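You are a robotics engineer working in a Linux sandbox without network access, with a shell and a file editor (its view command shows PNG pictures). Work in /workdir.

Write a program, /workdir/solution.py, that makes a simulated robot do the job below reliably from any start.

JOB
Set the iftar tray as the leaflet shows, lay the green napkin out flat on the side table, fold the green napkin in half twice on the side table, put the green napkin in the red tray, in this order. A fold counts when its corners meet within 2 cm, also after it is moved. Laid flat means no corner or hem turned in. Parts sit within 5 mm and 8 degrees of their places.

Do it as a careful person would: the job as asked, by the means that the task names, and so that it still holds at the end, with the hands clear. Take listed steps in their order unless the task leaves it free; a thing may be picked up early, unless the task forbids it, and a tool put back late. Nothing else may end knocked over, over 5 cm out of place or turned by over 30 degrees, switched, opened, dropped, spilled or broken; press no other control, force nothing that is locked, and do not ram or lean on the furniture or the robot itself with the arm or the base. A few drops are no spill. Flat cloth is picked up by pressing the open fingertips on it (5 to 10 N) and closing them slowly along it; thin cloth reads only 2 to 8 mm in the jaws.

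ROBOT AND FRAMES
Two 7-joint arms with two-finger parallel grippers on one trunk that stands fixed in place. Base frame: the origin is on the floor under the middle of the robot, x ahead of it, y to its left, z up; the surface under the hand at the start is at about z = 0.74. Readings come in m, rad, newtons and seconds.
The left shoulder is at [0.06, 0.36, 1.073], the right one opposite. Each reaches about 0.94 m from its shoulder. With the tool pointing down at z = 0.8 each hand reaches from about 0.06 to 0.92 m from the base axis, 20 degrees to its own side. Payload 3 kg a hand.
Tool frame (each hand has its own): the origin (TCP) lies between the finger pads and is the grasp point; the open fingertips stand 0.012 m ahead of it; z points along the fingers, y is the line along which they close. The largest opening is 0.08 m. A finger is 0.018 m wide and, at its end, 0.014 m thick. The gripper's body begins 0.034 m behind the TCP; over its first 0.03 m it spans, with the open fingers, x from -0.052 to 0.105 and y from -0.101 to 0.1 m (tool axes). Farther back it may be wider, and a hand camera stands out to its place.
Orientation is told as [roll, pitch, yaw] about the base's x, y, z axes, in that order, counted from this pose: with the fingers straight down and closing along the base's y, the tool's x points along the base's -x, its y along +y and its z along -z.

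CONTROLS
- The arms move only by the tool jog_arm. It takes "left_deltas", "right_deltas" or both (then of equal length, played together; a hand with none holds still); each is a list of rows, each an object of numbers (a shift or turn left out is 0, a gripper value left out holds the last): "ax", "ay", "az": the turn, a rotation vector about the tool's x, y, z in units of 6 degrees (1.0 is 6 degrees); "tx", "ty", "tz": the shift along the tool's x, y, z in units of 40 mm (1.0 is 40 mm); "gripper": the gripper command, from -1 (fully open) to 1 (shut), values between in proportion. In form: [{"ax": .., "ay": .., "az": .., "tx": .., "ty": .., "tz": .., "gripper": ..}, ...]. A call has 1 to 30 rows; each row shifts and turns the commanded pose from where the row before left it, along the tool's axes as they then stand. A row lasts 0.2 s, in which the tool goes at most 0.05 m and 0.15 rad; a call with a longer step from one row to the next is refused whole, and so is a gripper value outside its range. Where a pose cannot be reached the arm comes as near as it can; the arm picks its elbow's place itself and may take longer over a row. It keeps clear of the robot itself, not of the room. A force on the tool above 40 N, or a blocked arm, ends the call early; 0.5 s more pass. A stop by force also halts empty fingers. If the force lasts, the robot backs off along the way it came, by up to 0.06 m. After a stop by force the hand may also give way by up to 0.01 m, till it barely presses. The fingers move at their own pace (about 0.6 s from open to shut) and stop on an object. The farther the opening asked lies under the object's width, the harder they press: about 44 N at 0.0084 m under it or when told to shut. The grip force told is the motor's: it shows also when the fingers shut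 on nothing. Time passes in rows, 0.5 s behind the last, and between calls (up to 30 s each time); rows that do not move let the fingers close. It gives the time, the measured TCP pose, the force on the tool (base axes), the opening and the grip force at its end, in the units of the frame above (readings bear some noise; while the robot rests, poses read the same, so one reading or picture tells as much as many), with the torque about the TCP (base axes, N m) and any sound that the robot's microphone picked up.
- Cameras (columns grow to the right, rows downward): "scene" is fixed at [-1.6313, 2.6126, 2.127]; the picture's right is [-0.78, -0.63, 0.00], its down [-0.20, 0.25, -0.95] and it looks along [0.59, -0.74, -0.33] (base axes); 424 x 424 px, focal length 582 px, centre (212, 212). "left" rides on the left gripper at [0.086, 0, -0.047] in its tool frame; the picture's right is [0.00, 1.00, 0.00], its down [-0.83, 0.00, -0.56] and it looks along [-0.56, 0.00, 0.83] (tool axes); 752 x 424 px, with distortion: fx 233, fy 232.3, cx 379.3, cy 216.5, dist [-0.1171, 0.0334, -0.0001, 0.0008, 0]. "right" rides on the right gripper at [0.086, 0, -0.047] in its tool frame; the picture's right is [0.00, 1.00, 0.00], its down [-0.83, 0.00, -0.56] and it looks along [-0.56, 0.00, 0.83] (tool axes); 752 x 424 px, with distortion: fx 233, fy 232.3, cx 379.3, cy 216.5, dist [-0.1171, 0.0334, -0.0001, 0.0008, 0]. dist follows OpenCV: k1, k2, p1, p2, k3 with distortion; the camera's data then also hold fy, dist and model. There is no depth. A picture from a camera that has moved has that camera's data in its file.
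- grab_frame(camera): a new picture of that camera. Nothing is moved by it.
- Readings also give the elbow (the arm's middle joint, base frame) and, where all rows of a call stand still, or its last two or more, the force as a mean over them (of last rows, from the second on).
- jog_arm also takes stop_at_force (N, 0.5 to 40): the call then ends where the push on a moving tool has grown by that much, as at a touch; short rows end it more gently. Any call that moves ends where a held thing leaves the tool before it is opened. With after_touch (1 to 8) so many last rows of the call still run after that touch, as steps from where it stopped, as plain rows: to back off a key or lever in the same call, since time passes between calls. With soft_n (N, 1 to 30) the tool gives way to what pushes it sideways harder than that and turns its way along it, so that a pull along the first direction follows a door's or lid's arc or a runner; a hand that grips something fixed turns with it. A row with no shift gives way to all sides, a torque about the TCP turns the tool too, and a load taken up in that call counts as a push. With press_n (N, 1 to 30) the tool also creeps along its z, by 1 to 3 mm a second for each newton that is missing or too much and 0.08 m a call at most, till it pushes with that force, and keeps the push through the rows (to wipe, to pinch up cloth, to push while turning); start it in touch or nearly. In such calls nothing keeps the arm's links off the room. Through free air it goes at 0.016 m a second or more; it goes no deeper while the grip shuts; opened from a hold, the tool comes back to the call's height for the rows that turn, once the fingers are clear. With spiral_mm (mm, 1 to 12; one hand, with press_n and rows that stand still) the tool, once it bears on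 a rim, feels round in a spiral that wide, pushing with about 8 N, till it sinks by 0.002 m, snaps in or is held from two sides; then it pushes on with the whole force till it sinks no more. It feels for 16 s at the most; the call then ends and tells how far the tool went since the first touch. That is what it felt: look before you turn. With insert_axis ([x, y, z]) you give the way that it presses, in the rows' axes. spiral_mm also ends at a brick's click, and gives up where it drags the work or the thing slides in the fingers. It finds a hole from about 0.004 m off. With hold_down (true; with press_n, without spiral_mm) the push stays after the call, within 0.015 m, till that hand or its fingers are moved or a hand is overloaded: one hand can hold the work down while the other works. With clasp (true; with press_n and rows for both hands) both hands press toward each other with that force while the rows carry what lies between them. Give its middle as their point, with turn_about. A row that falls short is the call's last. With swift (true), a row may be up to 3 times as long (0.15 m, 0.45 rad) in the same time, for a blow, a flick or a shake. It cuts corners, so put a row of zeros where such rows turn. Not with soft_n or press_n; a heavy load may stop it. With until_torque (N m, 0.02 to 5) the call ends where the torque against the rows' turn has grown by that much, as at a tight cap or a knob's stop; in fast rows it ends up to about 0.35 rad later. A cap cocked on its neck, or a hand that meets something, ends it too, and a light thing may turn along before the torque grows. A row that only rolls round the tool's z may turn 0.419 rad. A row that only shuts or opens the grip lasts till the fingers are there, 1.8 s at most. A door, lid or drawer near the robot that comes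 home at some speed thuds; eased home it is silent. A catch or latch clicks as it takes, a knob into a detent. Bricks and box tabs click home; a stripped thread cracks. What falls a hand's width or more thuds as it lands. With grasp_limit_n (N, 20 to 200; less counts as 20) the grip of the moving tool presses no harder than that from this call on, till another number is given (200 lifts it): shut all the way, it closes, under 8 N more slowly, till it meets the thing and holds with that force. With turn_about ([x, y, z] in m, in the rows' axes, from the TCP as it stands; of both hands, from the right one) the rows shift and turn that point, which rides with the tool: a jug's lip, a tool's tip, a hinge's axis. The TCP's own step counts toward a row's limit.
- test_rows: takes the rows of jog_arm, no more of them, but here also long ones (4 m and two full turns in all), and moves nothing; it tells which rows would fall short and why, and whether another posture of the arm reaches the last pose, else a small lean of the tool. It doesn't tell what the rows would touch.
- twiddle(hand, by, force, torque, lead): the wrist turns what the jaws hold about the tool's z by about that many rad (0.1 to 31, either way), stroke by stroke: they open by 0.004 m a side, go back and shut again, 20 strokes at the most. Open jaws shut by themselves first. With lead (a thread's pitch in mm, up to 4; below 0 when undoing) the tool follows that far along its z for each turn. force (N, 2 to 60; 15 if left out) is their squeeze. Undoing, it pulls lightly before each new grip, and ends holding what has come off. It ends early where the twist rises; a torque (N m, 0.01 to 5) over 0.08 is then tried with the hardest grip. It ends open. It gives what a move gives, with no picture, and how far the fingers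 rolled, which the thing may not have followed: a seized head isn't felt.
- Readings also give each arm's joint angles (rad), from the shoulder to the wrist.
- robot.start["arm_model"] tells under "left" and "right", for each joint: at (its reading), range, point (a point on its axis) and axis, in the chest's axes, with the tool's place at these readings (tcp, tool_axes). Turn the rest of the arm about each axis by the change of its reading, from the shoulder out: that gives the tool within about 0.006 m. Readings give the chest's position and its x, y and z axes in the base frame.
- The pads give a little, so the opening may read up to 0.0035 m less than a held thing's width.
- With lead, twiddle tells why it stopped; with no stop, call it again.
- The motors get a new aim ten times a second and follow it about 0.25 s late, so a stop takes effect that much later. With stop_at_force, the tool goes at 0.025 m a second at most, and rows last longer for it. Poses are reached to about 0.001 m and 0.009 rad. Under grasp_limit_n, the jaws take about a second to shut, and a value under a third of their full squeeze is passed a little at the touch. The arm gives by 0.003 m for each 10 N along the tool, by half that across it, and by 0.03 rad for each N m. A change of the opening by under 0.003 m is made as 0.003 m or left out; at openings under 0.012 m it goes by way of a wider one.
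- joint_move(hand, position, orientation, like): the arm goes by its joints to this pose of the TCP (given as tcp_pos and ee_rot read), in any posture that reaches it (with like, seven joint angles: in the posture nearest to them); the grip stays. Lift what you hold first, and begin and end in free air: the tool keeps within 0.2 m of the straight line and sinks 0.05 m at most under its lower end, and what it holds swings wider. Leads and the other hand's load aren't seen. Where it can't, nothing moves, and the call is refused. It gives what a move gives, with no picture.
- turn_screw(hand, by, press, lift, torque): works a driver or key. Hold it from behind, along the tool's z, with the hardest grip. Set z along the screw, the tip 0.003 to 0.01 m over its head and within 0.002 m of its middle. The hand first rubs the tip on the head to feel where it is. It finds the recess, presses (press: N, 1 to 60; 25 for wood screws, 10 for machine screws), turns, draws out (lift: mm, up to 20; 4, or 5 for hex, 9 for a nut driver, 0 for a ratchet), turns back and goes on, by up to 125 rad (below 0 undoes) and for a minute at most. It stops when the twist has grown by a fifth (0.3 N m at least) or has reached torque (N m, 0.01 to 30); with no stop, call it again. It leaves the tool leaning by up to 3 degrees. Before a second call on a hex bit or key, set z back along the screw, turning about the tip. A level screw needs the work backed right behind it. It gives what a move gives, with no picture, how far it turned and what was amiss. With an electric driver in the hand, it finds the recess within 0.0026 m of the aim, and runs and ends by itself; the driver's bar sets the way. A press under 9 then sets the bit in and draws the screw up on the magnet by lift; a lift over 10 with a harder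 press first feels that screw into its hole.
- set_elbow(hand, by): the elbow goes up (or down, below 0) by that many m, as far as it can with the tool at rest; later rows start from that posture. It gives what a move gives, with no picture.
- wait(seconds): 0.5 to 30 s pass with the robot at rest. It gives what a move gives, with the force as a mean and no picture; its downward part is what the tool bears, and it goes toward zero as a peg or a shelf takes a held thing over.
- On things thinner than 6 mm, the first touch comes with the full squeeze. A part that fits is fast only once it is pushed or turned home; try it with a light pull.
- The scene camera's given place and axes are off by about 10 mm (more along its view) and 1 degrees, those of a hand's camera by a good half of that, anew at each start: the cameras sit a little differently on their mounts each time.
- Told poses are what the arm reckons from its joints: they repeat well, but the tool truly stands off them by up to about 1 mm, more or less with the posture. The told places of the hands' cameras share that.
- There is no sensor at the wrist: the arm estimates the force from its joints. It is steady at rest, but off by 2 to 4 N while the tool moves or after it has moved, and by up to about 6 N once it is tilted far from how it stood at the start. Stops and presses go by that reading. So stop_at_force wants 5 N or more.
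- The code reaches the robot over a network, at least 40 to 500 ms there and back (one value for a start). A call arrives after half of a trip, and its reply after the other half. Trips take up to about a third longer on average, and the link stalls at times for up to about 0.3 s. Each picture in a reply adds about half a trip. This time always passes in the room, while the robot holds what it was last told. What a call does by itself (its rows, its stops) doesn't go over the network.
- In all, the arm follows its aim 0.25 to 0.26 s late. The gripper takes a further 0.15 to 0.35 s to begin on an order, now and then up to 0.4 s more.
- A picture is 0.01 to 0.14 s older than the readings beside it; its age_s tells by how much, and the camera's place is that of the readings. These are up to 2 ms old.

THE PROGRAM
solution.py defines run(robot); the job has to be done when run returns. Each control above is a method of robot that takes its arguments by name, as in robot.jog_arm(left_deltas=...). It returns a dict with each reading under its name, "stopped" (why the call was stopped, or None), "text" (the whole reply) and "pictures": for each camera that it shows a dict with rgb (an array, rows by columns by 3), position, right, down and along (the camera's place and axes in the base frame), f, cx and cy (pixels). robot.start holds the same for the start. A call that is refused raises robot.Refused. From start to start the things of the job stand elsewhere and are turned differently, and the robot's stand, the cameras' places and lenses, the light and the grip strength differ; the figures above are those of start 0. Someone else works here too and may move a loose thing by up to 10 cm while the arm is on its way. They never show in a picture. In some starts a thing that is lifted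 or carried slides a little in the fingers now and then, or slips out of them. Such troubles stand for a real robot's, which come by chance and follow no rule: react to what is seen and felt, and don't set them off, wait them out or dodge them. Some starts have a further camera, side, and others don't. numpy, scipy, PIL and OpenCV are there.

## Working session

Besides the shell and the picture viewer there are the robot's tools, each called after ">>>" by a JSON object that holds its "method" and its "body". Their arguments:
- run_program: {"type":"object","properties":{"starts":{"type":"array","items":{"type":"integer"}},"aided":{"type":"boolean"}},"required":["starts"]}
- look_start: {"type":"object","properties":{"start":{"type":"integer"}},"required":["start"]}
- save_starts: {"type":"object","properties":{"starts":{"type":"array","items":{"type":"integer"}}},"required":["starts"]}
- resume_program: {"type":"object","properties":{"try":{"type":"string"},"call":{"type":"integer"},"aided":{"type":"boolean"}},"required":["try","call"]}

Start 0 reads:
time: 0.0
left_tcp_pos: [0.4079, 0.0456, 1.0637]
left_ee_rot: [0.0, 0.0, 0.0]
left_wrist_force: [0.0, 0.0, 0.0]
left_wrist_torque: [0.0, 0.0, 0.0]
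left_finger_gap: 0.08
left_finger_force: 0.2
left_joint angles: [0.614, -0.227, 0.115, 2.34, 0.03, 1.026, 0.712]
left_elbow: [0.062, 0.3467, 1.3992]
right_tcp_pos: [0.4626, -0.2799, 1.0203]
right_ee_rot: [-0.004, -0.002, 0.002]
right_wrist_force: [0.0, 0.0, 0.0]
right_wrist_torque: [0.0, 0.0, 0.0]
right_finger_gap: 0.08
right_finger_force: 0.1
right_joint angles: [0.101, -0.354, 0.094, 2.585, 0.038, 0.908, 0.166]
right_elbow: [0.0268, -0.3558, 1.398]
chest position: [-0.0001, -0.0003, 1.0729]
chest axes: [[1.0, 0.0004, 0.0], [-0.0004, 1.0, 0.0], [0.0, 0.0, 1.0]]
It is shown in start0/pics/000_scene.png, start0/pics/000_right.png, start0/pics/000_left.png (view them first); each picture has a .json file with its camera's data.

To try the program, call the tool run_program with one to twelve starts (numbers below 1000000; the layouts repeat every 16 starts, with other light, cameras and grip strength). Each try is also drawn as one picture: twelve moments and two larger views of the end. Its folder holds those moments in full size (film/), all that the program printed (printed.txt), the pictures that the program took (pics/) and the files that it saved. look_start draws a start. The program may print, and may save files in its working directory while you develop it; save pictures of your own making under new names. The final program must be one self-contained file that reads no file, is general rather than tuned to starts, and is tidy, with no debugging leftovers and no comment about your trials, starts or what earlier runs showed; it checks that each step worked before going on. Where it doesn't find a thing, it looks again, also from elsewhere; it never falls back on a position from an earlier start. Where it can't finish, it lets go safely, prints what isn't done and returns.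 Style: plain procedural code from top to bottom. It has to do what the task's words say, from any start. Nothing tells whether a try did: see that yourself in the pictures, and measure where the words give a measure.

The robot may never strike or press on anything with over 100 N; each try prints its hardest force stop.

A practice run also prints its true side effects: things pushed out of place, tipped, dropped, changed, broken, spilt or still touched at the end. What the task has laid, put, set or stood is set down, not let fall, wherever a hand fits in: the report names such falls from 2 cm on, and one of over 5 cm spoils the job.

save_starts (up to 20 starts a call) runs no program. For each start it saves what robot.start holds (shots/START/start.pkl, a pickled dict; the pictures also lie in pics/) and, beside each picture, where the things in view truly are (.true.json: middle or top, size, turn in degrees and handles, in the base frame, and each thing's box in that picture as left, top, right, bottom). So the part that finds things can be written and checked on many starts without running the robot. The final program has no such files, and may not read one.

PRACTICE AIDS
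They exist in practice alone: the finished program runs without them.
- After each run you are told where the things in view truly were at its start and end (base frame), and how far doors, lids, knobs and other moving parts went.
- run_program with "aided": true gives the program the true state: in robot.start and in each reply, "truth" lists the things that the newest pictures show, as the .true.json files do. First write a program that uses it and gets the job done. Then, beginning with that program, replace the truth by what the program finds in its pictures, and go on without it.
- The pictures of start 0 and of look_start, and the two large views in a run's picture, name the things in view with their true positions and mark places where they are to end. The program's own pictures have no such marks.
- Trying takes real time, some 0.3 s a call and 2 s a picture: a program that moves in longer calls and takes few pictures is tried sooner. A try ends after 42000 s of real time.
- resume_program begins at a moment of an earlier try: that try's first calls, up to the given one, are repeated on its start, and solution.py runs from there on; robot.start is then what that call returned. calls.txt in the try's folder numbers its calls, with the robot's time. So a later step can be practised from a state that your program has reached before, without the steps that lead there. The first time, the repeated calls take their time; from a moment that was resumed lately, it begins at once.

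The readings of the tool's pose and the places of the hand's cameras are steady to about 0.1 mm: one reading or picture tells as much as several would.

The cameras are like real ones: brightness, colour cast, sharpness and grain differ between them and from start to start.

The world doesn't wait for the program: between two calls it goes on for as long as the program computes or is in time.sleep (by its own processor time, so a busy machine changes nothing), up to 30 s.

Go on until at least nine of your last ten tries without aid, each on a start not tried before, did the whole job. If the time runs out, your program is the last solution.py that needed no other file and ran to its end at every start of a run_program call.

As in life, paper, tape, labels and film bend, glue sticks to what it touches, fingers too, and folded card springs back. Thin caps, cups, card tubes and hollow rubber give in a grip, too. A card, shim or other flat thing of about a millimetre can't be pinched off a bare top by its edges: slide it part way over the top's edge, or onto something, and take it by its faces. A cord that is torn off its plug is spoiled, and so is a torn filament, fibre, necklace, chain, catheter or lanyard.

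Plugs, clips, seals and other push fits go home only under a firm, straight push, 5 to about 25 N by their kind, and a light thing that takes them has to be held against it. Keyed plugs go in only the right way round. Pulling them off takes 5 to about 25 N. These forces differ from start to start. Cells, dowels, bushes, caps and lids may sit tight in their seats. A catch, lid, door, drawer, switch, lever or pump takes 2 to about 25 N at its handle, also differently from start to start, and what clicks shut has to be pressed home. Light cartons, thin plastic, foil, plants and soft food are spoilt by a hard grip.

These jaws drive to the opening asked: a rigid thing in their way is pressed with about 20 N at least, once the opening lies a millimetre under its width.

```bash
cd /workdir && ls -laR . | head -50 && cat start0/pics/*.json
```

```text
.:
total 16
drwxr-xr-x  4 agent agent 4096 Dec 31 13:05 .
drwxr-xr-x 22 root  root  4096 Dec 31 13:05 ..
drwxr-xr-x  2 agent agent 4096 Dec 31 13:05 pics
drwxr-xr-x  3 agent agent 4096 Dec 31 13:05 start0

./pics:
total 8
drwxr-xr-x 2 agent agent 4096 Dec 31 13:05 .
drwxr-xr-x 4 agent agent 4096 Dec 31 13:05 ..

./start0:
total 12
drwxr-xr-x 3 agent agent 4096 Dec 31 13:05 .
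drwxr-xr-x 4 agent agent 4096 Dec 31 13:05 ..
drwxr-xr-x 2 agent agent 4096 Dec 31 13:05 pics

./start0/pics:
total 1180
drwxr-xr-x 2 agent agent   4096 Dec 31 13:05 .
drwxr-xr-x 3 agent agent   4096 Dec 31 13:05 ..
-rw-r--r-- 1 agent agent    275 Jan  1  1970 000_left.json
-rw-r--r-- 1 agent agent 401656 Jan  1  1970 000_left.png
-rw-r--r-- 1 agent agent    277 Jan  1  1970 000_right.json
-rw-r--r-- 1 agent agent 473215 Jan  1  1970 000_right.png
-rw-r--r-- 1 agent agent    199 Jan  1  1970 000_scene.json
-rw-r--r-- 1 agent agent 306545 Jan  1  1970 000_scene.png
{"position": [0.322, 0.0456, 1.1112], "right": [-0.0002, 1.0, -0.0003], "down": [0.8269, 0.0003, 0.5624], "along": [0.5624, -0.0001, -0.8269], "f": 233.0, "cx": 379.3, "cy": 216.5, "fy": 232.3, "dist": [-0.1171, 0.0334, -0.0001, 0.0008, 0], "model": "radial", "age_s": 0.018}{"position": [0.3768, -0.2806, 1.0664], "right": [-0.0011, 1.0, -0.0035], "down": [0.8255, 0.0029, 0.5643], "along": [0.5643, -0.0023, -0.8255], "f": 233.0, "cx": 379.3, "cy": 216.5, "fy": 232.3, "dist": [-0.1171, 0.0334, -0.0001, 0.0008, 0], "model": "radial", "age_s": 0.042}{"position": [-1.6313, 2.6126, 2.127], "right": [-0.7802, -0.6255, 0.0], "down": [-0.2035, 0.2538, -0.9456], "along": [0.5915, -0.7377, -0.3254], "f": 582.5, "cx": 212.0, "cy": 212.0, "age_s": 0.097}
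```

View /workdir/start0/pics/000_scene.png

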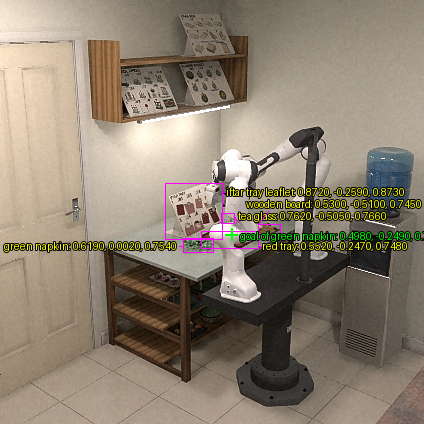

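View /workdir/start0/pics/000_right.png

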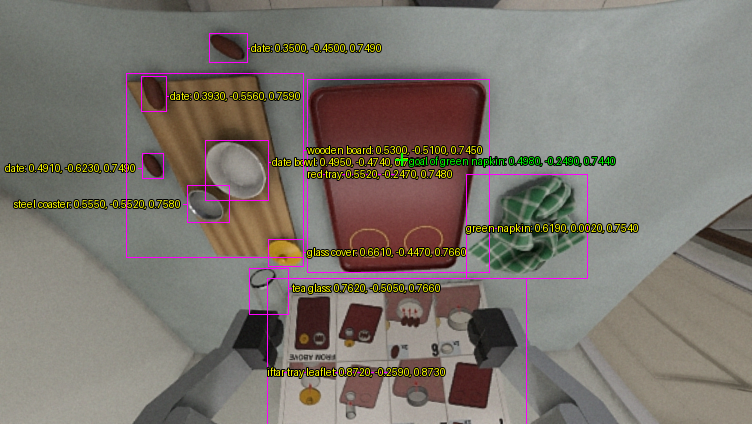

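View /workdir/start0/pics/000_left.png

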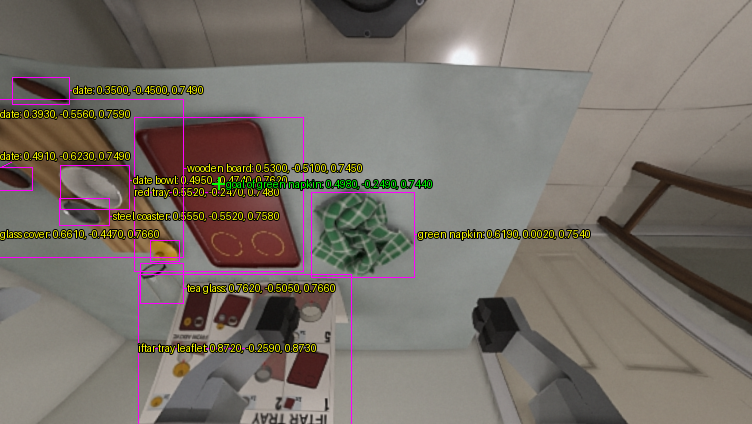

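>>> {"method": "save_starts", "body": {"starts": [0,1,2,3,4,5,6,7,8,9,10,11,12,13,14,15,16,17,18,19]}}

```text
shots/0: start.pkl, pics/000_scene.true.json, pics/000_right.true.json, pics/000_left.true.json
shots/1: start.pkl, pics/000_scene.true.json, pics/000_right.true.json, pics/000_left.true.json
shots/2: start.pkl, pics/000_scene.true.json, pics/000_right.true.json, pics/000_left.true.json, pics/000_side.true.json
shots/3: start.pkl, pics/000_scene.true.json, pics/000_right.true.json, pics/000_left.true.json
shots/4: start.pkl, pics/000_scene.true.json, pics/000_right.true.json, pics/000_left.true.json
shots/5: start.pkl, pics/000_scene.true.json, pics/000_right.true.json, pics/000_left.true.json, pics/000_side.true.json
shots/6: start.pkl, pics/000_scene.true.json, pics/000_right.true.json, pics/000_left.true.json, pics/000_side.true.json
shots/7: start.pkl, pics/000_scene.true.json, pics/000_right.true.json, pics/000_left.true.json, pics/000_side.true.json
shots/8: start.pkl, pics/000_scene.true.json, pics/000_right.true.json, pics/000_left.true.json
shots/9: start.pkl, pics/000_scene.true.json, pics/000_right.true.json, pics/000_left.true.json
shots/10: start.pkl, pics/000_scene.true.json, pics/000_right.true.json, pics/000_left.true.json
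shots/11: start.pkl, pics/000_scene.true.json, pics/000_right.true.json, pics/000_left.true.json
shots/12: start.pkl, pics/000_scene.true.json, pics/000_right.true.json, pics/000_left.true.json
shots/13: start.pkl, pics/000_scene.true.json, pics/000_right.true.json, pics/000_left.true.json
shots/14: start.pkl, pics/000_scene.true.json, pics/000_right.true.json, pics/000_left.true.json
shots/15: start.pkl, pics/000_scene.true.json, pics/000_right.true.json, pics/000_left.true.json
shots/16: start.pkl, pics/000_scene.true.json, pics/000_right.true.json, pics/000_left.true.json, pics/000_side.true.json
shots/17: start.pkl, pics/000_scene.true.json, pics/000_right.true.json, pics/000_left.true.json, pics/000_side.true.json
shots/18: start.pkl, pics/000_scene.true.json, pics/000_right.true.json, pics/000_left.true.json, pics/000_side.true.json
shots/19: start.pkl, pics/000_scene.true.json, pics/000_right.true.json, pics/000_left.true.json
```

```bash
cd /workdir && nproc && free -g && python3 -c "
import numpy, scipy, cv2, PIL, sys; print(sys.version, numpy.__version__, scipy.__version__, cv2.__version__, PIL.__version__)"; pip list 2>/dev/null
```

```text
2
               total        used        free      shared  buff/cache   available
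Mem:               3           0           3           0           0           3
Swap:              0           0           0
3.13.15 (main, Aug  5 2026, 12:25:43) [GCC 15.3.0] 2.3.5 1.16.1 4.12.0 12.3.0
```

```bash
cd /workdir && ls shots/0 shots/0/pics shots/2/pics && cat shots/0/pics/000_right.true.json; echo; cat shots/0/pics/000_scene.true.json; python3 -c "
import pickle
d=pickle.load(open('shots/2/start.pkl','rb'))
for k,v in d.items():
    if k=='pictures':
        for c,p in v.items(): print(c,{a:(b if a!='rgb' else b.shape) for a,b in p.items()})
    else: print(k,v)
"
```

```text
shots/0:
pics
start.pkl

shots/0/pics:
000_left.json
000_left.png
000_left.true.json
000_right.json
000_right.png
000_right.true.json
000_scene.json
000_scene.png
000_scene.true.json

shots/2/pics:
000_left.json
000_left.png
000_left.true.json
000_right.json
000_right.png
000_right.true.json
000_scene.json
000_scene.png
000_scene.true.json
000_side.json
000_side.png
000_side.true.json
{"time_s": 0.0, "things": [{"name": "red tray", "centre": [0.552, -0.247, 0.748], "size": [0.22, 0.32, 0.016], "yaw": -87.0, "tilt": 0, "foot_top_z": [0.74, 0.756], "box": [307, 79, 489, 272]}, {"name": "steel coaster", "centre": [0.555, -0.552, 0.758], "size": [0.06, 0.058, 0.016], "yaw": -90.0, "tilt": 0, "foot_top_z": [0.75, 0.766], "box": [187, 185, 229, 222]}, {"name": "tea glass", "centre": [0.762, -0.505, 0.766], "size": [0.058, 0.057, 0.088], "yaw": -89.0, "tilt": 87, "foot_top_z": [0.727, 0.806], "box": [249, 268, 288, 314]}, {"name": "glass cover", "centre": [0.661, -0.447, 0.766], "size": [0.062, 0.062, 0.033], "yaw": -91.0, "tilt": 0, "foot_top_z": [0.75, 0.783], "box": [268, 239, 303, 266]}, {"name": "date bowl", "centre": [0.495, -0.474, 0.762], "size": [0.084, 0.082, 0.025], "yaw": -90.0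, "tilt": 0, "foot_top_z": [0.75, 0.775], "box": [205, 140, 268, 200]}, {"name": "date", "centre": [0.35, -0.45, 0.749], "size": [0.036, 0.018, 0.017], "yaw": 60.0, "tilt": 180, "foot_top_z": [0.74, 0.757], "box": [209, 33, 247, 62]}, {"name": "date", "centre": [0.393, -0.556, 0.759], "size": [0.036, 0.018, 0.017], "yaw": -13.0, "tilt": 0, "foot_top_z": [0.75, 0.767], "box": [141, 76, 166, 111]}, {"name": "date", "centre": [0.491, -0.623, 0.749], "size": [0.036, 0.018, 0.017], "yaw": 180.0, "tilt": 180, "foot_top_z": [0.74, 0.757], "box": [142, 153, 163, 178]}, {"name": "green napkin", "centre": [0.619, 0.002, 0.754], "corners": [[0.517, 0.007, 0.751], [0.677, -0.109, 0.741], [0.733, -0.021, 0.744], [0.633, 0.113, 0.756]], "top_z": 0.788, "own_corners": [[0.577, -0.013, 0.741], [0.538, 0.052, 0.742], [0.603, 0.085, 0.746], [0.677, -0.109, 0.741]], "lies_open": 0.32, "box": [466, 174, 587, 278]}, {"name": "side table", "top": [0.725, -0.265, 0.74], "size": [1.22, 0.8], "yaw": -90.0}, {"name": "red tray", "top": [0.498, -0.249, 0.744], "size": [0.2, 0.196], "yaw": -87.0}, {"name": "wooden board", "centre": [0.53, -0.51, 0.745], "size": [0.17, 0.3, 0.01], "yaw": -90.0, "tilt": 0, "foot_top_z": [0.74, 0.75], "box": [126, 73, 303, 257]}, {"name": "iftar tray leaflet", "centre": [0.872, -0.259, 0.873], "size": [0.42, 0.193, 0.265], "yaw": -86.0, "tilt": 0, "foot_top_z": [0.74, 1.005], "box": [267, 278, 526, 466]}]}
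{"time_s": 0.0, "things": [{"name": "red tray", "centre": [0.552, -0.247, 0.748], "size": [0.22, 0.32, 0.016], "yaw": -87.0, "tilt": 0, "foot_top_z": [0.74, 0.756], "box": [201, 231, 258, 248]}, {"name": "steel coaster", "centre": [0.555, -0.552, 0.758], "size": [0.06, 0.058, 0.016], "yaw": -90.0, "tilt": 0, "foot_top_z": [0.75, 0.766]}, {"name": "tea glass", "centre": [0.762, -0.505, 0.766], "size": [0.058, 0.057, 0.088], "yaw": -89.0, "tilt": 87, "foot_top_z": [0.727, 0.806], "box": [221, 213, 234, 223]}, {"name": "glass cover", "centre": [0.661, -0.447, 0.766], "size": [0.062, 0.062, 0.033], "yaw": -91.0, "tilt": 0, "foot_top_z": [0.75, 0.783]}, {"name": "date bowl", "centre": [0.495, -0.474, 0.762], "size": [0.084, 0.082, 0.025], "yaw": -90.0, "tilt": 0, "foot_top_z": [0.75, 0.775]}, {"name": "date", "centre": [0.35, -0.45, 0.749], "size": [0.036, 0.018, 0.017], "yaw": 60.0, "tilt": 180, "foot_top_z": [0.74, 0.757]}, {"name": "date", "centre": [0.393, -0.556, 0.759], "size": [0.036, 0.018, 0.017], "yaw": -13.0, "tilt": 0, "foot_top_z": [0.75, 0.767]}, {"name": "date", "centre": [0.491, -0.623, 0.749], "size": [0.036, 0.018, 0.017], "yaw": 180.0, "tilt": 180, "foot_top_z": [0.74, 0.757]}, {"name": "green napkin", "centre": [0.619, 0.002, 0.754], "corners": [[0.517, 0.007, 0.751], [0.677, -0.109, 0.741], [0.733, -0.021, 0.744], [0.633, 0.113, 0.756]], "top_z": 0.788, "own_corners": [[0.577, -0.013, 0.741], [0.538, 0.052, 0.742], [0.603, 0.085, 0.746], [0.677, -0.109, 0.741]], "lies_open": 0.32, "box": [183, 238, 213, 252]}, {"name": "side table", "top": [0.725, -0.265, 0.74], "size": [1.22, 0.8], "yaw": -90.0}, {"name": "red tray", "top": [0.498, -0.249, 0.744], "size": [0.2, 0.196], "yaw": -87.0}, {"name": "wooden board", "centre": [0.53, -0.51, 0.745], "size": [0.17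, 0.3, 0.01], "yaw": -90.0, "tilt": 0, "foot_top_z": [0.74, 0.75], "box": [258, 224, 280, 237]}, {"name": "iftar tray leaflet", "centre": [0.872, -0.259, 0.873], "size": [0.42, 0.193, 0.265], "yaw": -86.0, "tilt": 0, "foot_top_z": [0.74, 1.005], "box": [165, 183, 222, 239]}]}stopped None
text time: 0.0
left_tcp_pos: [0.4807, 0.0647, 1.0032]
left_ee_rot: [0.0, 0.0, 0.0]
left_wrist_force: [0.0, 0.0, 0.0]
left_wrist_torque: [0.0, 0.0, 0.0]
left_finger_gap: 0.08
left_finger_force: 0.1
left_joint angles: [0.454, -0.017, 0.159, 2.276, 0.003, 0.883, 0.609]
left_elbow: [0.1219, 0.315, 1.39]
right_tcp_pos: [0.42, -0.3246, 1.0513]
right_ee_rot: [0.0, 0.002, -0.002]
right_wrist_force: [0.0, 0.0, 0.0]
right_wrist_torque: [0.0, 0.0, 0.0]
right_finger_gap: 0.08
right_finger_force: 0.0
right_joint angles: [0.014, -0.564, 0.079, 2.67, 0.049, 1.035, 0.058]
right_elbow: [-0.039, -0.3551, 1.3841]
chest position: [0.0001, 0.0001, 1.0729]
chest axes: [[1.0, 0.0004, 0.0], [-0.0004, 1.0, 0.0], [0.0, 0.0, 1.0]]
head pan, tilt: [-0.339, 0.939]
time 0.0
left_tcp_pos [0.4807, 0.0647, 1.0032]
left_ee_rot [0.0, 0.0, 0.0]
left_wrist_force [0.0, 0.0, 0.0]
left_wrist_torque [0.0, 0.0, 0.0]
left_finger_gap 0.08
left_finger_force 0.1
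left_joint angles [0.454, -0.017, 0.159, 2.276, 0.003, 0.883, 0.609]
left_elbow [0.1219, 0.315, 1.39]
right_tcp_pos [0.42, -0.3246, 1.0513]
right_ee_rot [0.0, 0.002, -0.002]
right_wrist_force [0.0, 0.0, 0.0]
right_wrist_torque [0.0, 0.0, 0.0]
right_finger_gap 0.08
right_finger_force 0.0
right_joint angles [0.014, -0.564, 0.079, 2.67, 0.049, 1.035, 0.058]
right_elbow [-0.039, -0.3551, 1.3841]
chest position [0.0001, 0.0001, 1.0729]
chest axes [[1.0, 0.0004, 0.0], [-0.0004, 1.0, 0.0], [0.0, 0.0, 1.0]]
head pan, tilt [-0.339, 0.939]
scene {'position': array([-0.0865, -0.0273,  1.4929]), 'right': array([-0.3322, -0.9432,  0.    ]), 'down': array([-0.7614,  0.2682, -0.5902]), 'along': array([ 0.5567, -0.1961, -0.8073]), 'f': 161.1, 'cx': 212.0, 'cy': 212.0, 'age_s': 0.104, 'rgb': (424, 424, 3)}
right {'position': array([ 0.335 , -0.3249,  1.0975]), 'right': array([2.6e-03, 1.0e+00, 3.0e-04]), 'down': array([ 0.8275, -0.0023,  0.5614]), 'along': array([ 0.5614, -0.0013, -0.8275]), 'f': 233.0, 'cx': 379.3, 'cy': 216.5, 'fy': 232.3, 'dist': array([-1.171e-01,  3.340e-02, -1.000e-04,  8.000e-04,  0.000e+00]), 'model': 'radial', 'age_s': 0.101, 'rgb': (424, 752, 3)}
left {'position': array([0.3948, 0.065 , 1.0508]), 'right': array([6.e-04, 1.e+00, 6.e-04]), 'down': array([ 8.273e-01, -8.000e-04,  5.617e-01]), 'along': array([ 5.617e-01,  2.000e-04, -8.274e-01]), 'f': 233.0, 'cx': 379.3, 'cy': 216.5, 'fy': 232.3, 'dist': array([-1.171e-01,  3.340e-02, -1.000e-04,  8.000e-04,  0.000e+00]), 'model': 'radial', 'age_s': 0.085, 'rgb': (424, 752, 3)}
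side {'position': array([-1.7043, -0.5395,  2.1435]), 'right': array([ 0.1239, -0.9923,  0.    ]), 'down': array([-0.5071, -0.0633, -0.8596]), 'along': array([ 0.8529,  0.1065, -0.511 ]), 'f': 626.4, 'cx': 284.0, 'cy': 228.0, 'age_s': 0.109, 'rgb': (456, 568, 3)}
arm_model {'left': {'at': [0.45361, -0.01728, 0.1583, 2.27608, 0.00332, 0.88314, 0.60964], 'range': [[-2.86234, 2.86234], [-1.72788, 1.72788], [-2.86234, 2.86234], [0.10472, 3.03687], [-2.86234, 2.86234], [-0.57596, 3.12414], [-3.64774, 2.07694]], 'point': [[0.06, 0.36, 0.0], [0.06, 0.36, 0.0], [0.0551, 0.3624, 0.316], [0.1226, 0.315, 0.3174], [0.4086, 0.1149, 0.1372], [0.4086, 0.1149, 0.1372], [0.4807, 0.0646, 0.0302]], 'axis': [[0.0, 0.0, -1.0], [0.4382, 0.8989, 0.0], [0.0156, -0.0076, -0.9999], [0.5744, 0.8185, 0.0027], [-0.6333, 0.4423, 0.6351], [0.5727, 0.8198, 0.0002], [0.0002, -0.0004, 1.0]], 'slides': [False, False, False, False, False, False, False], 'tcp': [0.4806, 0.0646, -0.0698], 'tool_axes': [[-1.0, 0.0003, 0.0002], [0.0003, 1.0, 0.0004], [-0.0002, 0.0004, -1.0]]}, 'right': {'at': [0.01449, -0.56287, 0.07924, 2.67018, 0.04939, 1.03446, 0.05847], 'range': [[-2.86234, 2.86234], [-1.72788, 1.72788], [-2.86234, 2.86234], [0.10472, 3.03687], [-2.86234, 2.86234], [-0.57596, 3.12414], [-3.64774, 2.07694]], 'point': [[0.06, -0.36, 0.0], [0.06, -0.36, 0.0], [-0.1086, -0.3625, 0.2672], [-0.0392, -0.3549, 0.3111], [0.3321, -0.3299, 0.1854], [0.3321, -0.3299, 0.1854], [0.4198, -0.3249, 0.0783]], 'axis': [[0.0, 0.0, 1.0], [-0.0145, 0.9999, 0.0], [-0.5336, -0.0078, 0.8457], [-0.0814, 0.9958, -0.0422], [0.8577, 0.0484, -0.5118], [-0.0562, 0.9984, 0.0002], [-0.0009, 0.0002, -1.0]], 'slides': [False, False, False, False, False, False, False], 'tcp': [0.4197, -0.3249, -0.0217], 'tool_axes': [[-1.0, 0.0022, 0.0009],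 [0.0022, 1.0, 0.0002], [-0.0009, 0.0002, -1.0]]}}
```

```bash
cd /workdir && mkdir -p v && cat > mont.py <<'E'
import pickle, numpy as np, cv2,sys
def load(s): return pickle.load(open(f'shots/{s}/start.pkl','rb'))
for g in range(4):
    rows=[]
    for s in range(g*4,g*4+4):
        d=load(s)
        r=np.hstack([d['pictures'][c]['rgb'][::-1,::-1] for c in ('left','right')]).copy()
        cv2.putText(r,str(s),(10,30),0,1,(255,255,0),2)
        rows.append(r)
    cv2.imwrite(f'v/m{g}.png',np.vstack(rows)[...,::-1])
E
python3 mont.py
```

```text
(no output)
```

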